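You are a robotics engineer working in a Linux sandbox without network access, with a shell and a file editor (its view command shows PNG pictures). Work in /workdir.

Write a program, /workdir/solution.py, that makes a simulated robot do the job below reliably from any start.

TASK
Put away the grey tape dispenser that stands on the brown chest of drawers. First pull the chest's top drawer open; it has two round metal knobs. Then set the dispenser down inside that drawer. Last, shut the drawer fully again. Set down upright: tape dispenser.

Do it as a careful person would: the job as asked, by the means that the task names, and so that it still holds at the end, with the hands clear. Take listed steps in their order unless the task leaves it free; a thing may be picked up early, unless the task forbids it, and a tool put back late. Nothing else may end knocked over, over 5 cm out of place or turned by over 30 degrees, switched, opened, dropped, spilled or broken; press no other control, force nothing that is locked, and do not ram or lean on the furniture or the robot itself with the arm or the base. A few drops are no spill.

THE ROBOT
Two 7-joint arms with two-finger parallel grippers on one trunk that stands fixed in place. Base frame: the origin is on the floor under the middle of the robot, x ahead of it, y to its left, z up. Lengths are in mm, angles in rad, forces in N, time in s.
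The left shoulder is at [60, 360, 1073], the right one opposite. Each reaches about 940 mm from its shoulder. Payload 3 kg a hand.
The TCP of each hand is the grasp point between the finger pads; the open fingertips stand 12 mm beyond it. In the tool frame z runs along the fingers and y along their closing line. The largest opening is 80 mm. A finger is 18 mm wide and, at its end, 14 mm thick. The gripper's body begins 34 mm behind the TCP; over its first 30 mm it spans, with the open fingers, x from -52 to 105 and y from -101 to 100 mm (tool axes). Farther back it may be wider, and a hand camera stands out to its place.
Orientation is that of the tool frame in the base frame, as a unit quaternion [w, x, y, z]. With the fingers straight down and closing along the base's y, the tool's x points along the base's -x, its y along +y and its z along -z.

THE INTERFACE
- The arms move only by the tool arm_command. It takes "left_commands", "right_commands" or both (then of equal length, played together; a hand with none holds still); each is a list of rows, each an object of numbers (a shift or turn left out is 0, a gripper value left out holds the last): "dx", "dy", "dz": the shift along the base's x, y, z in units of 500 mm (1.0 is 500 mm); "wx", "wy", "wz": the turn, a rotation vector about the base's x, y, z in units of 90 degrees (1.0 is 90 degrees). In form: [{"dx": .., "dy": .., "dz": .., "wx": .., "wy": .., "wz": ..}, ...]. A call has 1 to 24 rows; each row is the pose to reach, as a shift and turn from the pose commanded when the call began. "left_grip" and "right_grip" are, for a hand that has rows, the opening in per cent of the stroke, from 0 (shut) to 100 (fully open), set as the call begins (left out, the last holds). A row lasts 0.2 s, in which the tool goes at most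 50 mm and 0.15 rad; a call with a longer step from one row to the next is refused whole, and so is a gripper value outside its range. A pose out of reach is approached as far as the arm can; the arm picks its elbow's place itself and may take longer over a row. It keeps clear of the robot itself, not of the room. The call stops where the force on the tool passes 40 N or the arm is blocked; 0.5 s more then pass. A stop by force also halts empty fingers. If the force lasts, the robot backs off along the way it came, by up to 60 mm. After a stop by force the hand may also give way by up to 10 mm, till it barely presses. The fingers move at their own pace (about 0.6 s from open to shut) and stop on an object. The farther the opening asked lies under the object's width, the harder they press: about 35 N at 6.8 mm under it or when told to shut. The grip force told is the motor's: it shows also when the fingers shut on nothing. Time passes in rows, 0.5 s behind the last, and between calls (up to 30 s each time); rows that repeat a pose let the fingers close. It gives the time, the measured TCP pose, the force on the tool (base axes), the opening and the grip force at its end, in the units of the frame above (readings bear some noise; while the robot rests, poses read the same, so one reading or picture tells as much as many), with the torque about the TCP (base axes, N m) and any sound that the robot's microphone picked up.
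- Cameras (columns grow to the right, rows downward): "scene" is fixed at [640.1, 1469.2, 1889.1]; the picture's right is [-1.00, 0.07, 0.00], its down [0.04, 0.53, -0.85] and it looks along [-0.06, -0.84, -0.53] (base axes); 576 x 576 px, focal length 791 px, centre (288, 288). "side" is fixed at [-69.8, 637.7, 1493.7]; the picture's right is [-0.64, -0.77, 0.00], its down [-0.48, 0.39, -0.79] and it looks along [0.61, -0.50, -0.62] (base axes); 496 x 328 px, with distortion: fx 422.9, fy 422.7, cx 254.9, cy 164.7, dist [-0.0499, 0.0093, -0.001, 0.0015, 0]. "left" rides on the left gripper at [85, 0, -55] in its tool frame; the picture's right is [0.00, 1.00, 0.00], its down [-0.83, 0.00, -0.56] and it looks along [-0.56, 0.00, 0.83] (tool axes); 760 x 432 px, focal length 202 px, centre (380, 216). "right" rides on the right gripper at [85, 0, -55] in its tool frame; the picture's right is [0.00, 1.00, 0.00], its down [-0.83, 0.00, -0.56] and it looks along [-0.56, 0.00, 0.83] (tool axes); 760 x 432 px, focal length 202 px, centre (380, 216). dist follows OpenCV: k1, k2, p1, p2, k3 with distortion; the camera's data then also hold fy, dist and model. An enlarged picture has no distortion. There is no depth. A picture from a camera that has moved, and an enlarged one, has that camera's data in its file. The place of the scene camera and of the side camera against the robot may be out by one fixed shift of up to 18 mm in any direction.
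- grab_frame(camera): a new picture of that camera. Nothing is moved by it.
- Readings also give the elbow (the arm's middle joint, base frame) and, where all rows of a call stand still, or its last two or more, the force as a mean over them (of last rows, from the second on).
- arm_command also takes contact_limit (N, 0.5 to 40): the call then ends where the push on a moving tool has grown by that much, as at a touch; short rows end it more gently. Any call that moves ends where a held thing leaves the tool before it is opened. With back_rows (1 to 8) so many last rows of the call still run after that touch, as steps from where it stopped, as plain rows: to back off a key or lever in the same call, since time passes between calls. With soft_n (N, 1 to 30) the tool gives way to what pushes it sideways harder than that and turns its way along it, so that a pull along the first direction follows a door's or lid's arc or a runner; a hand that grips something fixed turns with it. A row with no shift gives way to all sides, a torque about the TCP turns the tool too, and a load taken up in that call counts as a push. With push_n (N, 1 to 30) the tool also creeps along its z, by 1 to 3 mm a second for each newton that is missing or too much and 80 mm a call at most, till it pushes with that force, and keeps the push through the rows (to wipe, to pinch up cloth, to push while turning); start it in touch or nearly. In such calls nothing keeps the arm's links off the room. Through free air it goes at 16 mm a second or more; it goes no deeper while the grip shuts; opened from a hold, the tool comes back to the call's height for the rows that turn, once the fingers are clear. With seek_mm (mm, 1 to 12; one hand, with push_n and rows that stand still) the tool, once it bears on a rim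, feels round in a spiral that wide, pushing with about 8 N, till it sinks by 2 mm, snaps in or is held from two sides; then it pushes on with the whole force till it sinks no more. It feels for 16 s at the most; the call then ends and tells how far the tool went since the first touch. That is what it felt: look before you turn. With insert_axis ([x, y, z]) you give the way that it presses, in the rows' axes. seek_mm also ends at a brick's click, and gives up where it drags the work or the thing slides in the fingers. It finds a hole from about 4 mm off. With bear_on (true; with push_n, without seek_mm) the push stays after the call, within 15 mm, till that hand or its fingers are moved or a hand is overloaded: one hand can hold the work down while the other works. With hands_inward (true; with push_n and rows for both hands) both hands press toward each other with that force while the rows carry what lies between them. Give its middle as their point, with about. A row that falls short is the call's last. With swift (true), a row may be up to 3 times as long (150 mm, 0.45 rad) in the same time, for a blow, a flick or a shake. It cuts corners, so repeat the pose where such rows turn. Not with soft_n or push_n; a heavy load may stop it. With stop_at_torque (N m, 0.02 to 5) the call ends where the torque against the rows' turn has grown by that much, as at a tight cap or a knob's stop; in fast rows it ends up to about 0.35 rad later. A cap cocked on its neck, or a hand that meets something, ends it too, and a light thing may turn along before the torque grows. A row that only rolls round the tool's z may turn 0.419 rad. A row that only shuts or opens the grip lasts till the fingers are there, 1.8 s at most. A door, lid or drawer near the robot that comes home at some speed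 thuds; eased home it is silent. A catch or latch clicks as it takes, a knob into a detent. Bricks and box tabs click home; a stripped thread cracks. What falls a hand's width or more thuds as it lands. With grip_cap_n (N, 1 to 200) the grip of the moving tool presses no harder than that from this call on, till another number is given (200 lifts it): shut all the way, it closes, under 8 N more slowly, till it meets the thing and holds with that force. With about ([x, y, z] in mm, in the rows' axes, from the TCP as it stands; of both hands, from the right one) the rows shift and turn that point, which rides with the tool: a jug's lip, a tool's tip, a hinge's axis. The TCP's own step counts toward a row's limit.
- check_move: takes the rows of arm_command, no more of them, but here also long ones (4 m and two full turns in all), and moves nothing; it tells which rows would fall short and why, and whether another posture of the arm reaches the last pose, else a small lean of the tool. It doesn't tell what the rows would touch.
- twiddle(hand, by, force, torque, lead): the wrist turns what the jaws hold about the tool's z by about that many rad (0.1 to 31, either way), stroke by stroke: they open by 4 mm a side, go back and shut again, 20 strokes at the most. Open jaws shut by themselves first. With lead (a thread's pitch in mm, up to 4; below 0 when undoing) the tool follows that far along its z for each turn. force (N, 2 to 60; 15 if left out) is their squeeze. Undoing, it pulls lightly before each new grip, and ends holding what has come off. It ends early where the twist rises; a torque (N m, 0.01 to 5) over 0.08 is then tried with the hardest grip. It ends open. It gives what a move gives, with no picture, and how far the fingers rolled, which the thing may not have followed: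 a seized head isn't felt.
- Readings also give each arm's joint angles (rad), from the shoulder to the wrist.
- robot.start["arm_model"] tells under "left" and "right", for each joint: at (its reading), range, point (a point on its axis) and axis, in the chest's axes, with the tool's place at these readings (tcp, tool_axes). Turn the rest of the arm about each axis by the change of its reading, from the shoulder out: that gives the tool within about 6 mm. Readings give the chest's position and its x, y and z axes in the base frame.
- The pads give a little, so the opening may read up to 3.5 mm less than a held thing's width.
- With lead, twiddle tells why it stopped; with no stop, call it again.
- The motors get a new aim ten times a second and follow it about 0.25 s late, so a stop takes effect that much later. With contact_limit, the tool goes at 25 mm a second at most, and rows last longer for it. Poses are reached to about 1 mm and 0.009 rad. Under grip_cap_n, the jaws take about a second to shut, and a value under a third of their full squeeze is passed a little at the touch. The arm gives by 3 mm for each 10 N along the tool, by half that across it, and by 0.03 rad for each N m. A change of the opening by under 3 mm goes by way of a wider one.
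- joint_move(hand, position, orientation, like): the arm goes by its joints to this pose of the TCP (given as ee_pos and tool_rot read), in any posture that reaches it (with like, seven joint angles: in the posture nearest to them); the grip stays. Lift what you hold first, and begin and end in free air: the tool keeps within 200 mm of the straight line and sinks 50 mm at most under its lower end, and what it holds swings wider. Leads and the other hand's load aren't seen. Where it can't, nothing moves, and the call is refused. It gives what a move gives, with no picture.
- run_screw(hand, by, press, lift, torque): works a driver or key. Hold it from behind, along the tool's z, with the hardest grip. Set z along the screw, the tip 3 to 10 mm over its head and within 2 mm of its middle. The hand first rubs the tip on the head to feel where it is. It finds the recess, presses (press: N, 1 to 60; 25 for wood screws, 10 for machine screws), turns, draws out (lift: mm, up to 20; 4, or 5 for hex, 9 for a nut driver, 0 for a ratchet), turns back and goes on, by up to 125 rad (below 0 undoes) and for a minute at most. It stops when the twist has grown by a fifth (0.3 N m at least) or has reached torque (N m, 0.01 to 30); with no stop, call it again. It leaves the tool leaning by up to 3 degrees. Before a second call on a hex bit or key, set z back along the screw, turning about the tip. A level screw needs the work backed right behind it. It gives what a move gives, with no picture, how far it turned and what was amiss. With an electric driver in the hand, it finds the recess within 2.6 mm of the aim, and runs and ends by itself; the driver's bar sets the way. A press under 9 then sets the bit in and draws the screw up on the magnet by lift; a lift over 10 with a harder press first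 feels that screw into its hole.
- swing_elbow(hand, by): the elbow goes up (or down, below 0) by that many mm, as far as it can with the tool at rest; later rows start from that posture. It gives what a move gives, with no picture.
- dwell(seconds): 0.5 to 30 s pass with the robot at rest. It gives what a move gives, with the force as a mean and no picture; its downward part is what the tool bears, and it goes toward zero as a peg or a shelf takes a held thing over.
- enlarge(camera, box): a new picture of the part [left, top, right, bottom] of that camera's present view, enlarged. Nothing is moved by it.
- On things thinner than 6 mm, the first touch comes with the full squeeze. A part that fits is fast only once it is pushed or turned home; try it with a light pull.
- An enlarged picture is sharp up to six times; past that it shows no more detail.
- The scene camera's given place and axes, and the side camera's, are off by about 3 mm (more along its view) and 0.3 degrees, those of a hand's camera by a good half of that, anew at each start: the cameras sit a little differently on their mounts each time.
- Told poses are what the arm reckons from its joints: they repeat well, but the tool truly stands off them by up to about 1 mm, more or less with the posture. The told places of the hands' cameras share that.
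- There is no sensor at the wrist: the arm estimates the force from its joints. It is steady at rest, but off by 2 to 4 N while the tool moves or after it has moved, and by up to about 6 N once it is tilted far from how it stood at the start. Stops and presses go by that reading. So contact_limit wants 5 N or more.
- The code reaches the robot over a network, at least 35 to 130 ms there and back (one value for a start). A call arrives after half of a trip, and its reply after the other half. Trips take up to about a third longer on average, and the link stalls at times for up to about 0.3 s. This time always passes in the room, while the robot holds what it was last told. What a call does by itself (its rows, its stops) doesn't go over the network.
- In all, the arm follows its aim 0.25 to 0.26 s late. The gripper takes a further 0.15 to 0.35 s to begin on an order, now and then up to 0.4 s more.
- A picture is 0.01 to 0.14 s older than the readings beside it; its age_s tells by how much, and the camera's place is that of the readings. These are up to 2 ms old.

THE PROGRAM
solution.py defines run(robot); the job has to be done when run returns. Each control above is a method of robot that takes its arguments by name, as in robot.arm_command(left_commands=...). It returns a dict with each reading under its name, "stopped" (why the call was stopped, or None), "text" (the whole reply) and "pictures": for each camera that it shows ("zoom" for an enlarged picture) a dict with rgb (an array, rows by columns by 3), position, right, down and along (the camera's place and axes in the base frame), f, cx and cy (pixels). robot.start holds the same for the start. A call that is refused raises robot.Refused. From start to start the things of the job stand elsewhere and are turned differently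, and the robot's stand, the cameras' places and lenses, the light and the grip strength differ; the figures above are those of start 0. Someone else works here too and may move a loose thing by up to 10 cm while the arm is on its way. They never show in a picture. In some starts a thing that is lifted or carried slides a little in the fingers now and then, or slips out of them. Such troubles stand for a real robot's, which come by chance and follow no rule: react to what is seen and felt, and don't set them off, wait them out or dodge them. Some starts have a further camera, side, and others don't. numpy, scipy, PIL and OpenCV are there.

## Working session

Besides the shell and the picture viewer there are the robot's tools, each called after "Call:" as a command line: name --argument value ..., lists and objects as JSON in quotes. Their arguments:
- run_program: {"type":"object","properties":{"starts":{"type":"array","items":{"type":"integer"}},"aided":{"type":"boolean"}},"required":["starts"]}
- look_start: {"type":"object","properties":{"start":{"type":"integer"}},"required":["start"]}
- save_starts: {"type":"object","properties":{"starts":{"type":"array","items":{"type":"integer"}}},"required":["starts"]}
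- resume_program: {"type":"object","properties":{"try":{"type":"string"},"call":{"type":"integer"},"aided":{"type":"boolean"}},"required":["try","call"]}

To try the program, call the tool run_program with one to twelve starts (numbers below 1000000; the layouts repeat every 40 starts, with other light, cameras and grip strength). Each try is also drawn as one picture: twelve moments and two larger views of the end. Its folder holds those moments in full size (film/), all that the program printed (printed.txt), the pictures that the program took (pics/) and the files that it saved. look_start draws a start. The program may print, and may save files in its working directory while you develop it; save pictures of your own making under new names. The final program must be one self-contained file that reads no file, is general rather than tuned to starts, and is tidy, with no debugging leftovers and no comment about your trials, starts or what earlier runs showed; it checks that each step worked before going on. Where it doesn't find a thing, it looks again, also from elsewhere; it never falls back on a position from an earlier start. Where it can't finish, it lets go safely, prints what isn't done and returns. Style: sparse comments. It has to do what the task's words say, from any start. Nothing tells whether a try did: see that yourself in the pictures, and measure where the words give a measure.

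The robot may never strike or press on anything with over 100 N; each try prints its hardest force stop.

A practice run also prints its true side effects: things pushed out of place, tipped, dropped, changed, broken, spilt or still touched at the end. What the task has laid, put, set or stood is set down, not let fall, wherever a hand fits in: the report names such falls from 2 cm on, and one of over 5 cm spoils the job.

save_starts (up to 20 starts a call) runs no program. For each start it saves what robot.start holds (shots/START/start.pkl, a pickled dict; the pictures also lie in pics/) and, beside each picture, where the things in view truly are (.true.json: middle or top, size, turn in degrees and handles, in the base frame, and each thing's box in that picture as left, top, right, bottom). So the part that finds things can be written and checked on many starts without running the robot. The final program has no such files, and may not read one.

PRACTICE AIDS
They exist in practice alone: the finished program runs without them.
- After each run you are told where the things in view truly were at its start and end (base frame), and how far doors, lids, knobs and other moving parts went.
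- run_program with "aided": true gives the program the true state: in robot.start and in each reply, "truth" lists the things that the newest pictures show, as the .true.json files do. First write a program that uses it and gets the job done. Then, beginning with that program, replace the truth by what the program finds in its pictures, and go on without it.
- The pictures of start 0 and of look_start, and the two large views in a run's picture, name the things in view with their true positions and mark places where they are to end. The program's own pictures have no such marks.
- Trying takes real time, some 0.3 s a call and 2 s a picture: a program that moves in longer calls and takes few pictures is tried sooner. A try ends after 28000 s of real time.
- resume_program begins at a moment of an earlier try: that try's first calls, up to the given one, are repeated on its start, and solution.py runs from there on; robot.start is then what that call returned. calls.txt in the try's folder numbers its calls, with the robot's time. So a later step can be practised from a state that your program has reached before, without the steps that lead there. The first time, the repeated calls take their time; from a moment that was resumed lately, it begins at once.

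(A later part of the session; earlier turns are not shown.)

```bash
cd /workdir; cat > summ.py <<'E'
import pickle,json,glob,sys,os
for i in range(40):
    if not os.path.exists(f'shots/{i}/start.pkl'): continue
    s=pickle.load(open(f'shots/{i}/start.pkl','rb'))
    T={}
    for f in glob.glob(f'shots/{i}/pics/*.true.json'):
        for t in json.load(open(f))['things']: T[t['name']]=t
    print(i,'cams',list(s['pictures']),'L',s['left_ee_pos'],'R',s['right_ee_pos'],'chest',s['chest position'], 'scene',s['pictures']['scene']['position'])
    for n,t in T.items():
        print('    ',n,{k:v for k,v in t.items() if k not in('name','box','moves','now','tilt')})
E
python3 summ.py
```

```text
0 cams ['scene', 'right', 'left', 'side'] L [601.1, 284.8, 1114.8] R [505.4, -176.1, 1099.3] chest [-0.0, 0.0, 1072.9] scene [ 640.1 1469.2 1889.1]
     top supply chest drawer {'centre': [705.0, -50.0, 749.0], 'handles': [[535.0, 151.0, 769.0], [535.0, -251.0, 769.0]], 'axis': [-1.0, 0.0, 0.0], 'shut_open': [0.0, 343.0]}
     tape dispenser {'centre': [750.0, -116.0, 916.0], 'size': [150.0, 58.0, 72.0], 'yaw': 57.0, 'foot_top_z': [880.0, 952.0]}
     mug {'centre': [697.0, 163.0, 927.0], 'size': [116.0, 78.0, 95.0], 'yaw': -160.0, 'foot_top_z': [880.0, 975.0], 'handles': [[647.0, 145.0, 935.0]]}
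     folded cleaning cloth {'centre': [777.0, -320.0, 890.0], 'size': [161.0, 168.0, 20.0], 'yaw': -90.0, 'foot_top_z': [879.0, 901.0]}
     hole punch lever {'centre': [870.0, 33.0, 938.0], 'handles': [[870.0, 6.0, 952.0]], 'axis': [1.0, 0.0, 0.0], 'pivot': [870.0, 72.0, 914.0], 'shut_open': [0.0, 16.0]}
     hole punch {'centre': [870.0, 43.0, 899.0], 'size': [115.0, 105.0, 38.0], 'yaw': 0.0, 'foot_top_z': [880.0, 918.0]}
1 cams ['scene', 'right', 'left', 'side'] L [644.2, 155.8, 1118.7] R [532.8, -310.8, 1119.4] chest [-0.1, -0.1, 1073.1] scene [1218.1 -566.9 1711.7]
     top supply chest drawer {'centre': [888.0, -32.0, 749.0], 'handles': [[625.0, -10.0, 769.0], [909.0, -294.0, 769.0]], 'axis': [-0.71, -0.71, 0.0], 'shut_open': [0.0, 343.0]}
     tape dispenser {'centre': [887.0, -59.0, 916.0], 'size': [150.0, 58.0, 72.0], 'yaw': 120.0, 'foot_top_z': [880.0, 952.0]}
     mug {'centre': [730.0, 115.0, 927.0], 'size': [116.0, 78.0, 95.0], 'yaw': -115.0, 'foot_top_z': [880.0, 975.0], 'handles': [[707.0, 66.0, 935.0]]}
     hole punch lever {'centre': [944.0, 145.0, 938.0], 'handles': [[963.0, 126.0, 952.0]], 'axis': [0.71, 0.71, 0.0], 'pivot': [916.0, 172.0, 914.0], 'shut_open': [0.0, 16.0]}
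     hole punch {'centre': [937.0, 152.0, 899.0], 'size': [115.0, 105.0, 38.0], 'yaw': 45.0, 'foot_top_z': [880.0, 918.0]}
2 cams ['scene', 'right', 'left', 'side'] L [635.3, 266.3, 1110.0] R [456.5, -259.4, 1134.4] chest [-0.1, -0.0, 1073.1] scene [ 131.2 -843.3 1524.9]
     top supply chest drawer {'centre': [755.0, -100.0, 749.0], 'handles': [[585.0, 101.0, 769.0], [585.0, -301.0, 769.0]], 'axis': [-1.0, 0.0, 0.0], 'shut_open': [0.0, 343.0]}
     tape dispenser {'centre': [751.0, -163.0, 916.0], 'size': [150.0, 58.0, 72.0], 'yaw': -33.0, 'foot_top_z': [880.0, 952.0]}
     mug {'centre': [747.0, 131.0, 927.0], 'size': [116.0, 78.0, 95.0], 'yaw': -160.0, 'foot_top_z': [880.0, 975.0], 'handles': [[697.0, 113.0, 935.0]]}
     hole punch lever {'centre': [920.0, 0.0, 938.0], 'handles': [[920.0, -27.0, 952.0]], 'axis': [1.0, 0.0, 0.0], 'pivot': [920.0, 39.0, 914.0], 'shut_open': [0.0, 16.0]}
     hole punch {'centre': [920.0, 10.0, 899.0], 'size': [115.0, 105.0, 38.0], 'yaw': 0.0, 'foot_top_z': [880.0, 918.0]}
3 cams ['scene', 'right', 'left', 'side'] L [626.3, 292.6, 1130.4] R [637.6, -279.4, 1109.0] chest [-0.0, 0.2, 1073.1] scene [ 300.1  740.  1600.5]
     top supply chest drawer {'centre': [705.0, -50.0, 749.0], 'handles': [[535.0, 151.0, 769.0], [535.0, -251.0, 769.0]], 'axis': [-1.0, 0.0, 0.0], 'shut_open': [0.0, 343.0]}
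     tape dispenser {'centre': [732.0, -154.0, 916.0], 'size': [150.0, 58.0, 72.0], 'yaw': 3.0, 'foot_top_z': [880.0, 952.0]}
     mug {'centre': [639.0, 270.0, 927.0], 'size': [116.0, 78.0, 95.0], 'yaw': -160.0, 'foot_top_z': [880.0, 975.0], 'handles': [[589.0, 252.0, 935.0]]}
     folded cleaning cloth {'centre': [777.0, -320.0, 890.0], 'size': [161.0, 168.0, 20.0], 'yaw': -90.0, 'foot_top_z': [879.0, 901.0]}
     hole punch lever {'centre': [812.0, 140.0, 938.0], 'handles': [[812.0, 113.0, 952.0]], 'axis': [1.0, 0.0, 0.0], 'pivot': [812.0, 179.0, 914.0], 'shut_open': [0.0, 16.0]}
     hole punch {'centre': [812.0, 150.0, 899.0], 'size': [115.0, 105.0, 38.0], 'yaw': 0.0, 'foot_top_z': [880.0, 918.0]}
4 cams ['scene', 'right', 'left', 'side'] L [633.1, 288.7, 1086.6] R [630.3, -234.2, 1096.7] chest [0.0, 0.1, 1073.0] scene [1030.1 -990.5 1829.4]
     top supply chest drawer {'centre': [817.0, 110.0, 749.0], 'handles': [[554.0, 131.0, 769.0], [839.0, -153.0, 769.0]], 'axis': [-0.71, -0.71, 0.0], 'shut_open': [0.0, 343.0]}
     tape dispenser {'centre': [878.0, 44.0, 916.0], 'size': [150.0, 58.0, 72.0], 'yaw': -139.0, 'foot_top_z': [880.0, 952.0]}
     mug {'centre': [608.0, 307.0, 927.0], 'size': [116.0, 78.0, 95.0], 'yaw': -115.0, 'foot_top_z': [880.0, 975.0], 'handles': [[585.0, 259.0, 935.0]]}
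     hole punch lever {'centre': [823.0, 337.0, 938.0], 'handles': [[841.0, 318.0, 952.0]], 'axis': [0.71, 0.71, 0.0], 'pivot': [795.0, 365.0, 914.0], 'shut_open': [0.0, 16.0]}
     hole punch {'centre': [815.0, 344.0, 899.0], 'size': [115.0, 105.0, 38.0], 'yaw': 45.0, 'foot_top_z': [880.0, 918.0]}
5 cams ['scene', 'right', 'left', 'side'] L [486.6, 240.6, 1160.9] R [630.1, -148.4, 1146.2] chest [-0.2, 0.0, 1073.0] scene [ 850.5 -839.7 1534.3]
     top supply chest drawer {'centre': [817.0, 110.0, 749.0], 'handles': [[554.0, 131.0, 769.0], [839.0, -153.0, 769.0]], 'axis': [-0.71, -0.71, 0.0], 'shut_open': [0.0, 343.0]}
     tape dispenser {'centre': [948.0, 206.0, 916.0], 'size': [150.0, 58.0, 72.0], 'yaw': -161.0, 'foot_top_z': [880.0, 952.0]}
     mug {'centre': [630.0, 375.0, 927.0], 'size': [116.0, 78.0, 95.0], 'yaw': -115.0, 'foot_top_z': [880.0, 975.0], 'handles': [[608.0, 327.0, 935.0]]}
6 cams ['scene', 'right', 'left', 'side'] L [526.0, 306.1, 1159.2] R [534.2, -196.0, 1164.9] chest [0.0, -0.0, 1073.0] scene [1206.7 -705.9 1496.4]
     top supply chest drawer {'centre': [888.0, 110.0, 749.0], 'handles': [[625.0, 131.0, 769.0], [909.0, -153.0, 769.0]], 'axis': [-0.71, -0.71, 0.0], 'shut_open': [0.0, 343.0]}
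     tape dispenser {'centre': [834.0, 74.0, 916.0], 'size': [150.0, 58.0, 72.0], 'yaw': -23.0, 'foot_top_z': [880.0, 952.0]}
     mug {'centre': [747.0, 239.0, 927.0], 'size': [116.0, 78.0, 95.0], 'yaw': -115.0, 'foot_top_z': [880.0, 975.0], 'handles': [[724.0, 190.0, 935.0]]}
7 cams ['scene', 'right', 'left', 'side'] L [365.7, 486.4, 1140.0] R [483.8, 41.5, 1135.4] chest [0.2, 0.1, 1073.0] scene [1039.8   65.4 1736.8]
     top supply chest drawer {'centre': [550.0, 655.0, 749.0], 'handles': [[349.0, 485.0, 769.0], [751.0, 485.0, 769.0]], 'axis': [0.0, -1.0, 0.0], 'shut_open': [0.0, 343.0]}
     tape dispenser {'centre': [573.0, 653.0, 916.0], 'size': [150.0, 58.0, 72.0], 'yaw': 119.0, 'foot_top_z': [880.0, 952.0]}
     mug {'centre': [281.0, 647.0, 927.0], 'size': [116.0, 78.0, 95.0], 'yaw': -70.0, 'foot_top_z': [880.0, 975.0], 'handles': [[299.0, 597.0, 935.0]]}
     hole punch lever {'centre': [411.0, 820.0, 938.0], 'handles': [[438.0, 820.0, 952.0]], 'axis': [0.0, 1.0, 0.0], 'pivot': [372.0, 820.0, 914.0], 'shut_open': [0.0, 16.0]}
     hole punch {'centre': [401.0, 820.0, 899.0], 'size': [115.0, 105.0, 38.0], 'yaw': 90.0, 'foot_top_z': [880.0, 918.0]}
8 cams ['scene', 'right', 'left', 'side'] L [480.5, 293.7, 1155.5] R [628.1, -179.5, 1108.5] chest [0.0, 0.2, 1073.0] scene [ 229.9 -806.8 1566.7]
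     top supply chest drawer {'centre': [805.0, -50.0, 749.0], 'handles': [[635.0, 151.0, 769.0], [635.0, -251.0, 769.0]], 'axis': [-1.0, 0.0, 0.0], 'shut_open': [0.0, 343.0]}
     tape dispenser {'centre': [861.0, -65.0, 916.0], 'size': [150.0, 58.0, 72.0], 'yaw': 178.0, 'foot_top_z': [880.0, 952.0]}
     folded cleaning cloth {'centre': [877.0, -320.0, 890.0], 'size': [161.0, 168.0, 20.0], 'yaw': -90.0, 'foot_top_z': [879.0, 901.0]}
     mug {'centre': [797.0, 178.0, 927.0], 'size': [116.0, 78.0, 95.0], 'yaw': -160.0, 'foot_top_z': [880.0, 975.0], 'handles': [[747.0, 160.0, 935.0]]}
     hole punch lever {'centre': [970.0, 48.0, 938.0], 'handles': [[970.0, 21.0, 952.0]], 'axis': [1.0, 0.0, 0.0], 'pivot': [970.0, 87.0, 914.0], 'shut_open': [0.0, 16.0]}
9 cams ['scene', 'right', 'left', 'side'] L [640.0, 173.5, 1098.9] R [519.9, -202.8, 1090.8] chest [0.2, -0.0, 1073.3] scene [1110.4 -703.4 1692.8]
     top supply chest drawer {'centre': [923.0, 4.0, 749.0], 'handles': [[660.0, 25.0, 769.0], [945.0, -259.0, 769.0]], 'axis': [-0.71, -0.71, 0.0], 'shut_open': [0.0, 343.0]}
     tape dispenser {'centre': [814.0, 73.0, 916.0], 'size': [150.0, 58.0, 72.0], 'yaw': -19.0, 'foot_top_z': [880.0, 952.0]}
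     mug {'centre': [655.0, 188.0, 927.0], 'size': [116.0, 78.0, 95.0], 'yaw': -115.0, 'foot_top_z': [880.0, 975.0], 'handles': [[632.0, 139.0, 935.0]]}
     hole punch lever {'centre': [869.0, 218.0, 938.0], 'handles': [[888.0, 199.0, 952.0]], 'axis': [0.71, 0.71, 0.0], 'pivot': [842.0, 246.0, 914.0], 'shut_open': [0.0, 16.0]}
     hole punch {'centre': [862.0, 225.0, 899.0], 'size': [115.0, 105.0, 38.0], 'yaw': 45.0, 'foot_top_z': [880.0, 918.0]}
10 cams ['scene', 'right', 'left', 'side'] L [494.9, 265.9, 1139.1] R [507.4, -233.2, 1107.8] chest [-0.0, 0.1, 1072.9] scene [ 134.8 -853.5 1515. ]
     top supply chest drawer {'centre': [755.0, -100.0, 749.0], 'handles': [[585.0, 101.0, 769.0], [585.0, -301.0, 769.0]], 'axis': [-1.0, 0.0, 0.0], 'shut_open': [0.0, 343.0]}
     tape dispenser {'centre': [760.0, -102.0, 916.0], 'size': [150.0, 58.0, 72.0], 'yaw': 38.0, 'foot_top_z': [880.0, 952.0]}
     mug {'centre': [776.0, 220.0, 927.0], 'size': [116.0, 78.0, 95.0], 'yaw': -160.0, 'foot_top_z': [880.0, 975.0], 'handles': [[726.0, 202.0, 935.0]]}
     folded cleaning cloth {'centre': [827.0, -370.0, 890.0], 'size': [161.0, 168.0, 20.0], 'yaw': -90.0, 'foot_top_z': [879.0, 901.0]}
11 cams ['scene', 'right', 'left', 'side'] L [610.0, 244.0, 1146.6] R [474.4, -278.8, 1068.3] chest [0.1, 0.3, 1072.8] scene [ 658.5 -945.4 2051. ]
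     top supply chest drawer {'centre': [755.0, -200.0, 749.0], 'handles': [[585.0, 1.0, 769.0], [585.0, -401.0, 769.0]], 'axis': [-1.0, 0.0, 0.0], 'shut_open': [0.0, 343.0]}
     tape dispenser {'centre': [918.0, -134.0, 916.0], 'size': [150.0, 58.0, 72.0], 'yaw': -178.0, 'foot_top_z': [880.0, 952.0]}
     mug {'centre': [818.0, 120.0, 927.0], 'size': [116.0, 78.0, 95.0], 'yaw': -160.0, 'foot_top_z': [880.0, 975.0], 'handles': [[768.0, 102.0, 935.0]]}
     folded cleaning cloth {'centre': [827.0, -470.0, 890.0], 'size': [161.0, 168.0, 20.0], 'yaw': -90.0, 'foot_top_z': [879.0, 901.0]}
12 cams ['scene', 'right', 'left', 'side'] L [616.7, 284.0, 1091.0] R [533.4, -215.0, 1116.3] chest [0.0, 0.2, 1073.2] scene [1288.6 -746.3 1489.9]
     top supply chest drawer {'centre': [958.0, 39.0, 749.0], 'handles': [[696.0, 61.0, 769.0], [980.0, -224.0, 769.0]], 'axis': [-0.71, -0.71, 0.0], 'shut_open': [0.0, 343.0]}
     tape dispenser {'centre': [836.0, 35.0, 916.0], 'size': [150.0, 58.0, 72.0], 'yaw': -133.0, 'foot_top_z': [880.0, 952.0]}
     mug {'centre': [775.0, 211.0, 927.0], 'size': [116.0, 78.0, 95.0], 'yaw': -115.0, 'foot_top_z': [880.0, 975.0], 'handles': [[752.0, 163.0, 935.0]]}
     hole punch lever {'centre': [989.0, 241.0, 938.0], 'handles': [[1007.0, 223.0, 952.0]], 'axis': [0.71, 0.71, 0.0], 'pivot': [961.0, 269.0, 914.0], 'shut_open': [0.0, 16.0]}
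     hole punch {'centre': [982.0, 249.0, 899.0], 'size': [115.0, 105.0, 38.0], 'yaw': 45.0, 'foot_top_z': [880.0, 918.0]}
13 cams ['scene', 'right', 'left', 'side'] L [512.5, 163.5, 1168.6] R [453.4, -307.1, 1151.9] chest [0.0, 0.1, 1073.0] scene [1235.8 -737.2 1560.6]
     top supply chest drawer {'centre': [923.0, 4.0, 749.0], 'handles': [[660.0, 25.0, 769.0], [945.0, -259.0, 769.0]], 'axis': [-0.71, -0.71, 0.0], 'shut_open': [0.0, 343.0]}
     tape dispenser {'centre': [907.0, -13.0, 916.0], 'size': [150.0, 58.0, 72.0], 'yaw': -160.0, 'foot_top_z': [880.0, 952.0]}
     mug {'centre': [711.0, 204.0, 927.0], 'size': [116.0, 78.0, 95.0], 'yaw': -115.0, 'foot_top_z': [880.0, 975.0], 'handles': [[688.0, 156.0, 935.0]]}
14 cams ['scene', 'right', 'left', 'side'] L [476.3, -91.7, 1088.4] R [366.2, -413.5, 1069.5] chest [-0.0, -0.2, 1073.2] scene [  429.5 -1351.7  1437.1]
     top supply chest drawer {'centre': [705.0, -550.0, 749.0], 'handles': [[535.0, -349.0, 769.0], [535.0, -751.0, 769.0]], 'axis': [-1.0, 0.0, 0.0], 'shut_open': [0.0, 343.0]}
     tape dispenser {'centre': [729.0, -502.0, 916.0], 'size': [150.0, 58.0, 72.0], 'yaw': -87.0, 'foot_top_z': [880.0, 952.0]}
     mug {'centre': [697.0, -336.0, 927.0], 'size': [116.0, 78.0, 95.0], 'yaw': -160.0, 'foot_top_z': [880.0, 975.0], 'handles': [[647.0, -354.0, 935.0]]}
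15 cams ['scene', 'right', 'left', 'side'] L [524.1, 207.4, 1127.2] R [543.9, -246.9, 1092.1] chest [-0.1, 0.0, 1072.9] scene [1275.  -703.2 1523. ]
     top supply chest drawer {'centre': [888.0, 39.0, 749.0], 'handles': [[625.0, 61.0, 769.0], [909.0, -223.0, 769.0]], 'axis': [-0.71, -0.71, 0.0], 'shut_open': [0.0, 343.0]}
     tape dispenser {'centre': [851.0, -38.0, 916.0], 'size': [150.0, 58.0, 72.0], 'yaw': -19.0, 'foot_top_z': [880.0, 952.0]}
     mug {'centre': [690.0, 225.0, 927.0], 'size': [116.0, 78.0, 95.0], 'yaw': -115.0, 'foot_top_z': [880.0, 975.0], 'handles': [[668.0, 176.0, 935.0]]}
     hole punch lever {'centre': [905.0, 255.0, 938.0], 'handles': [[923.0, 236.0, 952.0]], 'axis': [0.71, 0.71, 0.0], 'pivot': [877.0, 283.0, 914.0], 'shut_open': [0.0, 16.0]}
     hole punch {'centre': [897.0, 262.0, 899.0], 'size': [115.0, 105.0, 38.0], 'yaw': 45.0, 'foot_top_z': [880.0, 918.0]}
16 cams ['scene', 'right', 'left', 'side'] L [549.7, 134.8, 1111.4] R [491.4, -309.0, 1088.1] chest [-0.1, -0.2, 1073.1] scene [1370.5 -770.6 1922. ]
     top supply chest drawer {'centre': [852.0, 4.0, 749.0], 'handles': [[590.0, 25.0, 769.0], [874.0, -259.0, 769.0]], 'axis': [-0.71, -0.71, 0.0], 'shut_open': [0.0, 343.0]}
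     tape dispenser {'centre': [787.0, -23.0, 916.0], 'size': [150.0, 58.0, 72.0], 'yaw': -16.0, 'foot_top_z': [880.0, 952.0]}
     mug {'centre': [596.0, 248.0, 927.0], 'size': [116.0, 78.0, 95.0], 'yaw': -115.0, 'foot_top_z': [880.0, 975.0], 'handles': [[574.0, 200.0, 935.0]]}
     hole punch lever {'centre': [811.0, 278.0, 938.0], 'handles': [[829.0, 260.0, 952.0]], 'axis': [0.71, 0.71, 0.0], 'pivot': [783.0, 306.0, 914.0], 'shut_open': [0.0, 16.0]}
     hole punch {'centre': [803.0, 286.0, 899.0], 'size': [115.0, 105.0, 38.0], 'yaw': 45.0, 'foot_top_z': [880.0, 918.0]}
17 cams ['scene', 'right', 'left', 'side'] L [407.0, 52.1, 1089.8] R [548.0, -419.1, 1075.4] chest [0.1, 0.0, 1073.0] scene [ 422.   583.1 1547.1]
     top supply chest drawer {'centre': [805.0, -250.0, 749.0], 'handles': [[635.0, -49.0, 769.0], [635.0, -451.0, 769.0]], 'axis': [-1.0, 0.0, 0.0], 'shut_open': [0.0, 343.0]}
     tape dispenser {'centre': [823.0, -165.0, 916.0], 'size': [150.0, 58.0, 72.0], 'yaw': -62.0, 'foot_top_z': [880.0, 952.0]}
     folded cleaning cloth {'centre': [877.0, -520.0, 890.0], 'size': [161.0, 168.0, 20.0], 'yaw': -90.0, 'foot_top_z': [879.0, 901.0]}
18 cams ['scene', 'right', 'left', 'side'] L [622.6, 249.2, 1137.3] R [433.0, -292.6, 1122.0] chest [-0.0, 0.0, 1073.0] scene [1235.4 -629.3 1624.4]
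     top supply chest drawer {'centre': [852.0, 4.0, 749.0], 'handles': [[590.0, 25.0, 769.0], [874.0, -259.0, 769.0]], 'axis': [-0.71, -0.71, 0.0], 'shut_open': [0.0, 343.0]}
< truncated lines 101-130 >
...R [404.8, 68.9, 1133.8] chest [0.1, 0.0, 1073.1] scene [1194.3  171.8 1706.2]
     top supply chest drawer {'centre': [600.0, 606.0, 749.0], 'handles': [[399.0, 435.0, 769.0], [801.0, 435.0, 769.0]], 'axis': [0.0, -1.0, 0.0], 'shut_open': [0.0, 343.0]}
     tape dispenser {'centre': [465.0, 584.0, 916.0], 'size': [150.0, 58.0, 72.0], 'yaw': -83.0, 'foot_top_z': [880.0, 952.0]}
     mug {'centre': [344.0, 597.0, 927.0], 'size': [116.0, 78.0, 95.0], 'yaw': -70.0, 'foot_top_z': [880.0, 975.0], 'handles': [[362.0, 547.0, 935.0]]}
     hole punch lever {'centre': [474.0, 770.0, 938.0], 'handles': [[500.0, 770.0, 952.0]], 'axis': [0.0, 1.0, 0.0], 'pivot': [435.0, 770.0, 914.0], 'shut_open': [0.0, 16.0]}
     hole punch {'centre': [464.0, 770.0, 899.0], 'size': [115.0, 105.0, 38.0], 'yaw': 90.0, 'foot_top_z': [880.0, 918.0]}
24 cams ['scene', 'right', 'left', 'side'] L [555.0, 235.9, 1093.6] R [545.7, -247.5, 1128.9] chest [-0.1, -0.1, 1073.0] scene [ 101.3 -935.2 1949.3]
     top supply chest drawer {'centre': [705.0, -50.0, 749.0], 'handles': [[535.0, 151.0, 769.0], [535.0, -251.0, 769.0]], 'axis': [-1.0, 0.0, 0.0], 'shut_open': [0.0, 343.0]}
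     tape dispenser {'centre': [804.0, -82.0, 916.0], 'size': [150.0, 58.0, 72.0], 'yaw': -21.0, 'foot_top_z': [880.0, 952.0]}
     mug {'centre': [697.0, 167.0, 927.0], 'size': [116.0, 78.0, 95.0], 'yaw': -160.0, 'foot_top_z': [880.0, 975.0], 'handles': [[647.0, 149.0, 935.0]]}
     folded cleaning cloth {'centre': [777.0, -320.0, 890.0], 'size': [161.0, 168.0, 20.0], 'yaw': -90.0, 'foot_top_z': [879.0, 901.0]}
     hole punch lever {'centre': [870.0, 37.0, 938.0], 'handles': [[870.0, 10.0, 952.0]], 'axis': [1.0, 0.0, 0.0], 'pivot': [870.0, 76.0, 914.0], 'shut_open': [0.0, 16.0]}
     hole punch {'centre': [870.0, 47.0, 899.0], 'size': [115.0, 105.0, 38.0], 'yaw': 0.0, 'foot_top_z': [880.0, 918.0]}
25 cams ['scene', 'right', 'left', 'side'] L [587.0, 166.3, 1155.8] R [520.9, -278.9, 1065.5] chest [0.1, -0.0, 1072.9] scene [ 270.  -763.8 1551.7]
     top supply chest drawer {'centre': [852.0, 4.0, 749.0], 'handles': [[590.0, 25.0, 769.0], [874.0, -259.0, 769.0]], 'axis': [-0.71, -0.71, 0.0], 'shut_open': [0.0, 343.0]}
     tape dispenser {'centre': [900.0, -11.0, 916.0], 'size': [150.0, 58.0, 72.0], 'yaw': 174.0, 'foot_top_z': [880.0, 952.0]}
     mug {'centre': [569.0, 172.0, 927.0], 'size': [116.0, 78.0, 95.0], 'yaw': -115.0, 'foot_top_z': [880.0, 975.0], 'handles': [[546.0, 124.0, 935.0]]}
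     hole punch lever {'centre': [783.0, 202.0, 938.0], 'handles': [[802.0, 184.0, 952.0]], 'axis': [0.71, 0.71, 0.0], 'pivot': [755.0, 230.0, 914.0], 'shut_open': [0.0, 16.0]}
     hole punch {'centre': [776.0, 210.0, 899.0], 'size': [115.0, 105.0, 38.0], 'yaw': 45.0, 'foot_top_z': [880.0, 918.0]}
26 cams ['scene', 'right', 'left', 'side'] L [588.1, 181.5, 1096.7] R [439.6, -270.2, 1142.1] chest [0.1, -0.0, 1073.2] scene [1327.1 -517.  1688.5]
     top supply chest drawer {'centre': [958.0, 39.0, 749.0], 'handles': [[696.0, 61.0, 769.0], [980.0, -224.0, 769.0]], 'axis': [-0.71, -0.71, 0.0], 'shut_open': [0.0, 343.0]}
     tape dispenser {'centre': [915.0, -108.0, 916.0], 'size': [150.0, 58.0, 72.0], 'yaw': 138.0, 'foot_top_z': [880.0, 952.0]}
     mug {'centre': [817.0, 169.0, 927.0], 'size': [116.0, 78.0, 95.0], 'yaw': -115.0, 'foot_top_z': [880.0, 975.0], 'handles': [[794.0, 120.0, 935.0]]}
27 cams ['scene', 'right', 'left', 'side'] L [548.9, 238.2, 1130.2] R [577.7, -186.1, 1136.5] chest [-0.0, 0.1, 1073.0] scene [1297.7 -543.8 1662.3]
     top supply chest drawer {'centre': [958.0, 39.0, 749.0], 'handles': [[696.0, 61.0, 769.0], [980.0, -224.0, 769.0]], 'axis': [-0.71, -0.71, 0.0], 'shut_open': [0.0, 343.0]}
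     tape dispenser {'centre': [865.0, 172.0, 916.0], 'size': [150.0, 58.0, 72.0], 'yaw': 67.0, 'foot_top_z': [880.0, 952.0]}
     mug {'centre': [763.0, 296.0, 927.0], 'size': [116.0, 78.0, 95.0], 'yaw': -115.0, 'foot_top_z': [880.0, 975.0], 'handles': [[741.0, 248.0, 935.0]]}
28 cams ['scene', 'right', 'left', 'side'] L [511.5, 112.7, 1137.5] R [590.3, -325.2, 1098.8] chest [0.1, -0.1, 1073.0] scene [1278.1 -778.9 1485.8]
     top supply chest drawer {'centre': [888.0, -32.0, 749.0], 'handles': [[625.0, -10.0, 769.0], [909.0, -294.0, 769.0]], 'axis': [-0.71, -0.71, 0.0], 'shut_open': [0.0, 343.0]}
     tape dispenser {'centre': [807.0, -96.0, 916.0], 'size': [150.0, 58.0, 72.0], 'yaw': 113.0, 'foot_top_z': [880.0, 952.0]}
     mug {'centre': [701.0, 143.0, 927.0], 'size': [116.0, 78.0, 95.0], 'yaw': -115.0, 'foot_top_z': [880.0, 975.0], 'handles': [[678.0, 95.0, 935.0]]}
29 cams ['scene', 'right', 'left', 'side'] L [551.9, 263.1, 1163.2] R [539.7, -266.0, 1143.1] chest [-0.1, -0.1, 1073.0] scene [ 471.3 -769.5 1702.6]
     top supply chest drawer {'centre': [705.0, -50.0, 749.0], 'handles': [[535.0, 151.0, 769.0], [535.0, -251.0, 769.0]], 'axis': [-1.0, 0.0, 0.0], 'shut_open': [0.0, 343.0]}
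     tape dispenser {'centre': [743.0, -115.0, 916.0], 'size': [150.0, 58.0, 72.0], 'yaw': -66.0, 'foot_top_z': [880.0, 952.0]}
     mug {'centre': [697.0, 189.0, 927.0], 'size': [116.0, 78.0, 95.0], 'yaw': -160.0, 'foot_top_z': [880.0, 975.0], 'handles': [[647.0, 171.0, 935.0]]}
     folded cleaning cloth {'centre': [777.0, -320.0, 890.0], 'size': [161.0, 168.0, 20.0], 'yaw': -90.0, 'foot_top_z': [879.0, 901.0]}
     hole punch lever {'centre': [870.0, 58.0, 938.0], 'handles': [[870.0, 31.0, 952.0]], 'axis': [1.0, 0.0, 0.0], 'pivot': [870.0, 97.0, 914.0], 'shut_open': [0.0, 16.0]}
30 cams ['scene', 'right', 'left', 'side'] L [547.2, 257.1, 1110.1] R [565.8, -190.2, 1166.8] chest [-0.0, 0.1, 1073.0] scene [  -4.7  672.5 1511.1]
     top supply chest drawer {'centre': [705.0, -50.0, 749.0], 'handles': [[535.0, 151.0, 769.0], [535.0, -251.0, 769.0]], 'axis': [-1.0, 0.0, 0.0], 'shut_open': [0.0, 343.0]}
     tape dispenser {'centre': [836.0, -152.0, 916.0], 'size': [150.0, 58.0, 72.0], 'yaw': -161.0, 'foot_top_z': [880.0, 952.0]}
     mug {'centre': [729.0, 270.0, 927.0], 'size': [116.0, 78.0, 95.0], 'yaw': -160.0, 'foot_top_z': [880.0, 975.0], 'handles': [[679.0, 252.0, 935.0]]}
     folded cleaning cloth {'centre': [777.0, -320.0, 890.0], 'size': [161.0, 168.0, 20.0], 'yaw': -90.0, 'foot_top_z': [879.0, 901.0]}
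     hole punch lever {'centre': [902.0, 140.0, 938.0], 'handles': [[902.0, 113.0, 952.0]], 'axis': [1.0, 0.0, 0.0], 'pivot': [902.0, 179.0, 914.0], 'shut_open': [0.0, 16.0]}
     hole punch {'centre': [902.0, 150.0, 899.0], 'size': [115.0, 105.0, 38.0], 'yaw': 0.0, 'foot_top_z': [880.0, 918.0]}
31 cams ['scene', 'right', 'left', 'side'] L [591.9, 140.2, 1145.6] R [544.6, -349.2, 1111.5] chest [0.2, 0.0, 1073.0] scene [1378.4 -653.9 1546.6]
     top supply chest drawer {'centre': [923.0, 4.0, 749.0], 'handles': [[660.0, 25.0, 769.0], [945.0, -259.0, 769.0]], 'axis': [-0.71, -0.71, 0.0], 'shut_open': [0.0, 343.0]}
     tape dispenser {'centre': [860.0, 38.0, 916.0], 'size': [150.0, 58.0, 72.0], 'yaw': 173.0, 'foot_top_z': [880.0, 952.0]}
     mug {'centre': [736.0, 180.0, 927.0], 'size': [116.0, 78.0, 95.0], 'yaw': -115.0, 'foot_top_z': [880.0, 975.0], 'handles': [[713.0, 131.0, 935.0]]}
     hole punch lever {'centre': [950.0, 210.0, 938.0], 'handles': [[969.0, 191.0, 952.0]], 'axis': [0.71, 0.71, 0.0], 'pivot': [922.0, 237.0, 914.0], 'shut_open': [0.0, 16.0]}
     hole punch {'centre': [943.0, 217.0, 899.0], 'size': [115.0, 105.0, 38.0], 'yaw': 45.0, 'foot_top_z': [880.0, 918.0]}
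32 cams ['scene', 'right', 'left', 'side'] L [522.0, 272.9, 1161.8] R [592.7, -152.8, 1081.2] chest [0.1, 0.1, 1073.1] scene [ 461.5 1073.2 1832.2]
     top supply chest drawer {'centre': [755.0, 0.0, 749.0], 'handles': [[585.0, 201.0, 769.0], [585.0, -201.0, 769.0]], 'axis': [-1.0, 0.0, 0.0], 'shut_open': [0.0, 343.0]}
     tape dispenser {'centre': [904.0, -122.0, 916.0], 'size': [150.0, 58.0, 72.0], 'yaw': 1.0, 'foot_top_z': [880.0, 952.0]}
     folded cleaning cloth {'centre': [827.0, -270.0, 890.0], 'size': [161.0, 168.0, 20.0], 'yaw': -90.0, 'foot_top_z': [879.0, 901.0]}
     mug {'centre': [747.0, 207.0, 927.0], 'size': [116.0, 78.0, 95.0], 'yaw': -160.0, 'foot_top_z': [880.0, 975.0], 'handles': [[697.0, 189.0, 935.0]]}
     hole punch lever {'centre': [920.0, 76.0, 938.0], 'handles': [[920.0, 49.0, 952.0]], 'axis': [1.0, 0.0, 0.0], 'pivot': [920.0, 115.0, 914.0], 'shut_open': [0.0, 16.0]}
33 cams ['scene', 'right', 'left', 'side'] L [610.3, 149.2, 1111.9] R [529.4, -249.3, 1164.1] chest [-0.1, 0.0, 1073.1] scene [ 380.  -682.2 1796.7]
     top supply chest drawer {'centre': [755.0, -100.0, 749.0], 'handles': [[585.0, 101.0, 769.0], [585.0, -301.0, 769.0]], 'axis': [-1.0, 0.0, 0.0], 'shut_open': [0.0, 343.0]}
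     tape dispenser {'centre': [792.0, -173.0, 916.0], 'size': [150.0, 58.0, 72.0], 'yaw': -107.0, 'foot_top_z': [880.0, 952.0]}
     mug {'centre': [747.0, 118.0, 927.0], 'size': [116.0, 78.0, 95.0], 'yaw': -160.0, 'foot_top_z': [880.0, 975.0], 'handles': [[697.0, 100.0, 935.0]]}
     hole punch lever {'centre': [920.0, -12.0, 938.0], 'handles': [[920.0, -39.0, 952.0]], 'axis': [1.0, 0.0, 0.0], 'pivot': [920.0, 27.0, 914.0], 'shut_open': [0.0, 16.0]}
     hole punch {'centre': [920.0, -2.0, 899.0], 'size': [115.0, 105.0, 38.0], 'yaw': 0.0, 'foot_top_z': [880.0, 918.0]}
     folded cleaning cloth {'centre': [827.0, -370.0, 890.0], 'size': [161.0, 168.0, 20.0], 'yaw': -90.0, 'foot_top_z': [879.0, 901.0]}
34 cams ['scene', 'right', 'left', 'side'] L [566.1, 188.5, 1084.6] R [595.4, -265.6, 1067.6] chest [-0.0, -0.1, 1073.1] scene [  24.4  676.8 1530.5]
     top supply chest drawer {'centre': [705.0, -50.0, 749.0], 'handles': [[535.0, 151.0, 769.0], [535.0, -251.0, 769.0]], 'axis': [-1.0, 0.0, 0.0], 'shut_open': [0.0, 343.0]}
     tape dispenser {'centre': [605.0, -132.0, 916.0], 'size': [150.0, 58.0, 72.0], 'yaw': -169.0, 'foot_top_z': [880.0, 952.0]}
     mug {'centre': [697.0, 239.0, 927.0], 'size': [116.0, 78.0, 95.0], 'yaw': -160.0, 'foot_top_z': [880.0, 975.0], 'handles': [[647.0, 221.0, 935.0]]}
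     folded cleaning cloth {'centre': [777.0, -320.0, 890.0], 'size': [161.0, 168.0, 20.0], 'yaw': -90.0, 'foot_top_z': [879.0, 901.0]}
     hole punch lever {'centre': [870.0, 109.0, 938.0], 'handles': [[870.0, 82.0, 952.0]], 'axis': [1.0, 0.0, 0.0], 'pivot': [870.0, 148.0, 914.0], 'shut_open': [0.0, 16.0]}
     hole punch {'centre': [870.0, 119.0, 899.0], 'size': [115.0, 105.0, 38.0], 'yaw': 0.0, 'foot_top_z': [880.0, 918.0]}
35 cams ['scene', 'right', 'left', 'side'] L [545.5, 189.8, 1123.2] R [538.0, -300.3, 1151.1] chest [-0.0, -0.2, 1073.0] scene [ 827.7 -800.  1655.3]
     top supply chest drawer {'centre': [852.0, 4.0, 749.0], 'handles': [[590.0, 25.0, 769.0], [874.0, -259.0, 769.0]], 'axis': [-0.71, -0.71, 0.0], 'shut_open': [0.0, 343.0]}
     tape dispenser {'centre': [831.0, -22.0, 916.0], 'size': [150.0, 58.0, 72.0], 'yaw': -69.0, 'foot_top_z': [880.0, 952.0]}
     mug {'centre': [659.0, 262.0, 927.0], 'size': [116.0, 78.0, 95.0], 'yaw': -115.0, 'foot_top_z': [880.0, 975.0], 'handles': [[636.0, 214.0, 935.0]]}
     hole punch lever {'centre': [874.0, 293.0, 938.0], 'handles': [[892.0, 275.0, 952.0]], 'axis': [0.71, 0.71, 0.0], 'pivot': [846.0, 321.0, 914.0], 'shut_open': [0.0, 16.0]}
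     hole punch {'centre': [866.0, 301.0, 899.0], 'size': [115.0, 105.0, 38.0], 'yaw': 45.0, 'foot_top_z': [880.0, 918.0]}
36 cams ['scene', 'right', 'left', 'side'] L [550.7, 250.5, 1069.9] R [470.4, -248.0, 1075.1] chest [-0.1, -0.1, 1073.1] scene [1475.3 -668.  1888.6]
     top supply chest drawer {'centre': [852.0, 75.0, 749.0], 'handles': [[590.0, 96.0, 769.0], [874.0, -188.0, 769.0]], 'axis': [-0.71, -0.71, 0.0], 'shut_open': [0.0, 343.0]}
     tape dispenser {'centre': [825.0, 42.0, 916.0], 'size': [150.0, 58.0, 72.0], 'yaw': 23.0, 'foot_top_z': [880.0, 952.0]}
     mug {'centre': [688.0, 227.0, 927.0], 'size': [116.0, 78.0, 95.0], 'yaw': -115.0, 'foot_top_z': [880.0, 975.0], 'handles': [[666.0, 178.0, 935.0]]}
     hole punch lever {'centre': [903.0, 257.0, 938.0], 'handles': [[921.0, 238.0, 952.0]], 'axis': [0.71, 0.71, 0.0], 'pivot': [875.0, 285.0, 914.0], 'shut_open': [0.0, 16.0]}
     hole punch {'centre': [895.0, 264.0, 899.0], 'size': [115.0, 105.0, 38.0], 'yaw': 45.0, 'foot_top_z': [880.0, 918.0]}
37 cams ['scene', 'right', 'left', 'side'] L [600.7, 239.3, 1144.7] R [598.0, -361.6, 1115.0] chest [-0.1, 0.1, 1073.2] scene [1332.5 -792.1 1933.2]
     top supply chest drawer {'centre': [888.0, 39.0, 749.0], 'handles': [[625.0, 61.0, 769.0], [909.0, -224.0, 769.0]], 'axis': [-0.71, -0.71, 0.0], 'shut_open': [0.0, 343.0]}
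     tape dispenser {'centre': [853.0, -40.0, 916.0], 'size': [150.0, 58.0, 72.0], 'yaw': -167.0, 'foot_top_z': [880.0, 952.0]}
     mug {'centre': [745.0, 170.0, 927.0], 'size': [116.0, 78.0, 95.0], 'yaw': -115.0, 'foot_top_z': [880.0, 975.0], 'handles': [[722.0, 122.0, 935.0]]}
     hole punch lever {'centre': [960.0, 200.0, 938.0], 'handles': [[978.0, 181.0, 952.0]], 'axis': [0.71, 0.71, 0.0], 'pivot': [932.0, 227.0, 914.0], 'shut_open': [0.0, 16.0]}
     hole punch {'centre': [953.0, 207.0, 899.0], 'size': [115.0, 105.0, 38.0], 'yaw': 45.0, 'foot_top_z': [880.0, 918.0]}
38 cams ['scene', 'right', 'left', 'side'] L [675.0, 173.7, 1066.0] R [559.1, -384.0, 1159.1] chest [0.0, -0.1, 1073.0] scene [ 991.6 -820.7 1606.8]
     top supply chest drawer {'centre': [923.0, 4.0, 749.0], 'handles': [[660.0, 25.0, 769.0], [945.0, -259.0, 769.0]], 'axis': [-0.71, -0.71, 0.0], 'shut_open': [0.0, 343.0]}
     tape dispenser {'centre': [878.0, -75.0, 916.0], 'size': [150.0, 58.0, 72.0], 'yaw': 168.0, 'foot_top_z': [880.0, 952.0]}
     mug {'centre': [667.0, 200.0, 927.0], 'size': [116.0, 78.0, 95.0], 'yaw': -115.0, 'foot_top_z': [880.0, 975.0], 'handles': [[644.0, 152.0, 935.0]]}
     hole punch lever {'centre': [882.0, 231.0, 938.0], 'handles': [[901.0, 212.0, 952.0]], 'axis': [0.71, 0.71, 0.0], 'pivot': [854.0, 259.0, 914.0], 'shut_open': [0.0, 16.0]}
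     hole punch {'centre': [875.0, 238.0, 899.0], 'size': [115.0, 105.0, 38.0], 'yaw': 45.0, 'foot_top_z': [880.0, 918.0]}
39 cams ['scene', 'right', 'left', 'side'] L [601.6, 213.9, 1100.7] R [556.5, -350.8, 1121.2] chest [0.0, 0.2, 1072.9] scene [1216.1 -593.3 1669.4]
     top supply chest drawer {'centre': [852.0, 4.0, 749.0], 'handles': [[590.0, 25.0, 769.0], [874.0, -259.0, 769.0]], 'axis': [-0.71, -0.71, 0.0], 'shut_open': [0.0, 343.0]}
     tape dispenser {'centre': [784.0, 39.0, 916.0], 'size': [150.0, 58.0, 72.0], 'yaw': 73.0, 'foot_top_z': [880.0, 952.0]}
     mug {'centre': [663.0, 181.0, 927.0], 'size': [116.0, 78.0, 95.0], 'yaw': -115.0, 'foot_top_z': [880.0, 975.0], 'handles': [[641.0, 132.0, 935.0]]}
     hole punch lever {'centre': [878.0, 211.0, 938.0], 'handles': [[896.0, 193.0, 952.0]], 'axis': [0.71, 0.71, 0.0], 'pivot': [850.0, 239.0, 914.0], 'shut_open': [0.0, 16.0]}
     hole punch {'centre': [870.0, 218.0, 899.0], 'size': [115.0, 105.0, 38.0], 'yaw': 45.0, 'foot_top_z': [880.0, 918.0]}
```

```bash
cd /workdir; cat > common.py <<'E'
import pickle,json,glob,numpy as np
def load(i):
    s=pickle.load(open(f'shots/{i}/start.pkl','rb'))
    T={}
    for f in glob.glob(f'shots/{i}/pics/*.true.json'):
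        for t in json.load(open(f))['things']: T[t['name']]=t
    return s,T
E
python3 - <<'E'
from common import *
for i in range(40):
    s,T=load(i)
    d=T['top supply chest drawer']; h=np.array(d['handles']); m=h.mean(0); a=-np.array(d['axis']); a/=np.linalg.norm(a); l=np.array([-a[1],a[0],0])
    out=f"{i:2d} yaw {np.degrees(np.arctan2(a[1],a[0])):4.0f} mid {m[0]:.0f},{m[1]:.0f} "
    for n in ['tape dispenser','mug','hole punch','folded cleaning cloth']:
        if n in T:
            c=np.array(T[n]['centre'])-m
            out+=f"| {n[:4]} {c@a:4.0f} {c@l:4.0f} {(T[n]['yaw']-np.degrees(np.arctan2(a[1],a[0]))+180)%360-180:4.0f} "
    print(out, set(T)-{'tape dispenser','mug','hole punch','folded cleaning cloth','hole punch lever','top supply chest drawer'} or '', {c:p['rgb'].shape[:2] for c,p in s['pictures'].items() if c in('left','scene')}, round(s['pictures']['left']['f']),round(s['pictures']['right']['f']))
E
python3 - <<'E'
from common import *
from PIL import Image, ImageDraw
for k in range(4):
    im=Image.new('RGB',(5*400,2*400))
    for j in range(10):
        s,T=load(k*10+j)
        p=Image.fromarray(s['pictures']['scene']['rgb']).resize((400,400),Image.LANCZOS)
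        ImageDraw.Draw(p).text((5,5),str(k*10+j),fill='yellow')
        im.paste(p,(j%5*400,j//5*400))
    im.save(f'/tmp/scene{k}.png')
E
```

```text
 0 yaw   -0 mid 535,-50 | tape  215  -66   57 | mug  162  213 -160 | hole  335   93    0 | fold  242 -270  -90   {'scene': (576, 576), 'left': (432, 760)} 202 202
 1 yaw   45 mid 767,-152 | tape  151  -19   75 | mug  163  215 -160 | hole  335   95    0   {'scene': (576, 576), 'left': (432, 760)} 202 202
 2 yaw   -0 mid 585,-100 | tape  166  -63  -33 | mug  162  231 -160 | hole  335  110    0   {'scene': (576, 576), 'left': (432, 760)} 202 202
 3 yaw   -0 mid 535,-50 | tape  197 -104    3 | mug  104  320 -160 | hole  277  200    0 | fold  242 -270  -90   {'scene': (576, 576), 'left': (432, 760)} 202 202
 4 yaw   45 mid 696,-11 | tape  167  -89  176 | mug  162  287 -160 | hole  335  167    0   {'scene': (576, 576), 'left': (432, 760)} 202 202
 5 yaw   45 mid 696,-11 | tape  331  -24  154 | mug  226  320 -160   {'scene': (576, 576), 'left': (432, 760)} 202 202
 6 yaw   45 mid 767,-11 | tape  107   13  -68 | mug  163  191 -160   {'scene': (576, 576), 'left': (432, 760)} 202 202
 7 yaw   90 mid 550,485 | tape  168  -23   29 | mug  162  269 -160 | hole  335  149    0   {'scene': (576, 576), 'left': (432, 760)} 202 202
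 8 yaw   -0 mid 635,-50 | tape  226  -15  178 | mug  162  228 -160 | fold  242 -270  -90   {'scene': (576, 576), 'left': (432, 760)} 202 202
 9 yaw   45 mid 802,-117 | tape  142  126  -64 | mug  111  320 -160 | hole  284  200    0   {'scene': (576, 576), 'left': (432, 760)} 202 202
10 yaw   -0 mid 585,-100 | tape  175   -2   38 | mug  191  320 -160 | fold  242 -270  -90   {'scene': (576, 576), 'left': (432, 760)} 202 202
11 yaw   -0 mid 585,-200 | tape  333   66 -178 | mug  233  320 -160 | fold  242 -270  -90   {'scene': (576, 576), 'left': (432, 760)} 202 202
12 yaw   45 mid 838,-82 | tape   81   84 -178 | mug  162  251 -160 | hole  336  132    0   {'scene': (576, 576), 'left': (432, 760)} 202 202
13 yaw   45 mid 802,-117 | tape  147   -0  155 | mug  162  292 -160   {'scene': (576, 576), 'left': (432, 760)} 202 202
14 yaw   -0 mid 535,-550 | tape  194   48  -87 | mug  162  214 -160   {'scene': (576, 576), 'left': (432, 760)} 202 202
15 yaw   45 mid 767,-81 | tape   90  -29  -64 | mug  162  271 -160 | hole  334  151    0   {'scene': (576, 576), 'left': (432, 760)} 202 202
16 yaw   45 mid 732,-117 | tape  105   28  -61 | mug  162  354 -160 | hole  335  235    0   {'scene': (576, 576), 'left': (432, 760)} 202 202
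17 yaw   -0 mid 635,-250 | tape  188   85  -62 | fold  242 -270  -90   {'scene': (576, 576), 'left': (432, 760)} 202 202
18 yaw   45 mid 732,-117 | tape  163   14   42 | mug  162  214 -160 | hole  334   94    0   {'scene': (576, 576), 'left': (432, 760)} 202 202
19 yaw   90 mid 650,435 | tape   86   12   62 | mug  132  320 -160 | hole  305  200    0   {'scene': (576, 576), 'left': (432, 760)} 202 202
20 yaw   -0 mid 535,-50 | tape  320  -35 -164 | mug  162  288 -160 | hole  335  168    0 | fold  242 -270  -90   {'scene': (576, 576), 'left': (432, 760)} 202 202
21 yaw   90 mid 650,435 | tape  138   70  -14 | mug  162  239 -160 | hole  335  119    0   {'scene': (576, 576), 'left': (432, 760)} 202 202
22 yaw   -0 mid 585,-200 | tape  273   65    0 | mug  104  320 -160 | hole  277  200    0   {'scene': (576, 576), 'left': (432, 760)} 202 202
23 yaw   90 mid 600,435 | tape  149  135 -173 | mug  162  256 -160 | hole  335  136    0   {'scene': (576, 576), 'left': (432, 760)} 202 202
24 yaw   -0 mid 535,-50 | tape  269  -32  -21 | mug  162  217 -160 | hole  335   97    0 | fold  242 -270  -90   {'scene': (576, 576), 'left': (432, 760)} 202 202
25 yaw   45 mid 732,-117 | tape  194  -44  129 | mug   89  320 -160 | hole  262  200    0   {'scene': (576, 576), 'left': (432, 760)} 202 202
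26 yaw   45 mid 838,-82 | tape   36  -73   93 | mug  162  192 -160   {'scene': (576, 576), 'left': (432, 760)} 202 202
27 yaw   45 mid 838,-82 | tape  198  160   22 | mug  214  320 -160   {'scene': (576, 576), 'left': (432, 760)} 202 202
28 yaw   45 mid 767,-152 | tape   68   11   68 | mug  162  255 -160   {'scene': (576, 576), 'left': (432, 760)} 202 202
29 yaw   -0 mid 535,-50 | tape  208  -65  -66 | mug  162  239 -160 | fold  242 -270  -90   {'scene': (576, 576), 'left': (432, 760)} 202 202
30 yaw   -0 mid 535,-50 | tape  301 -102 -161 | mug  194  320 -160 | hole  367  200    0 | fold  242 -270  -90   {'scene': (576, 576), 'left': (432, 760)} 202 202
31 yaw   45 mid 802,-117 | tape  150   69  128 | mug  163  257 -160 | hole  336  137    0   {'scene': (576, 576), 'left': (432, 760)} 202 202
32 yaw   -0 mid 585,0 | tape  319 -122    1 | mug  162  207 -160 | fold  242 -270  -90   {'scene': (576, 576), 'left': (432, 760)} 202 202
33 yaw   -0 mid 585,-100 | tape  207  -73 -107 | mug  162  218 -160 | hole  335   98    0 | fold  242 -270  -90   {'scene': (576, 576), 'left': (432, 760)} 202 202
34 yaw   -0 mid 535,-50 | tape   70  -82 -169 | mug  162  289 -160 | hole  335  169    0 | fold  242 -270  -90   {'scene': (576, 576), 'left': (432, 760)} 202 202
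35 yaw   45 mid 732,-117 | tape  137   -3 -114 | mug  216  320 -160 | hole  390  201    0   {'scene': (576, 576), 'left': (432, 760)} 202 202
36 yaw   45 mid 732,-46 | tape  128   -4  -22 | mug  162  224 -160 | hole  334  104    0   {'scene': (576, 576), 'left': (432, 760)} 202 202
37 yaw   45 mid 767,-82 | tape   90  -31  148 | mug  162  193 -160 | hole  336   72    0   {'scene': (576, 576), 'left': (432, 760)} 202 202
38 yaw   45 mid 802,-117 | tape   83  -24  123 | mug  128  320 -160 | hole  302  200    0   {'scene': (576, 576), 'left': (432, 760)} 202 202
39 yaw   45 mid 732,-117 | tape  147   74   28 | mug  162  260 -160 | hole  334  139    0   {'scene': (576, 576), 'left': (432, 760)} 202 202
```

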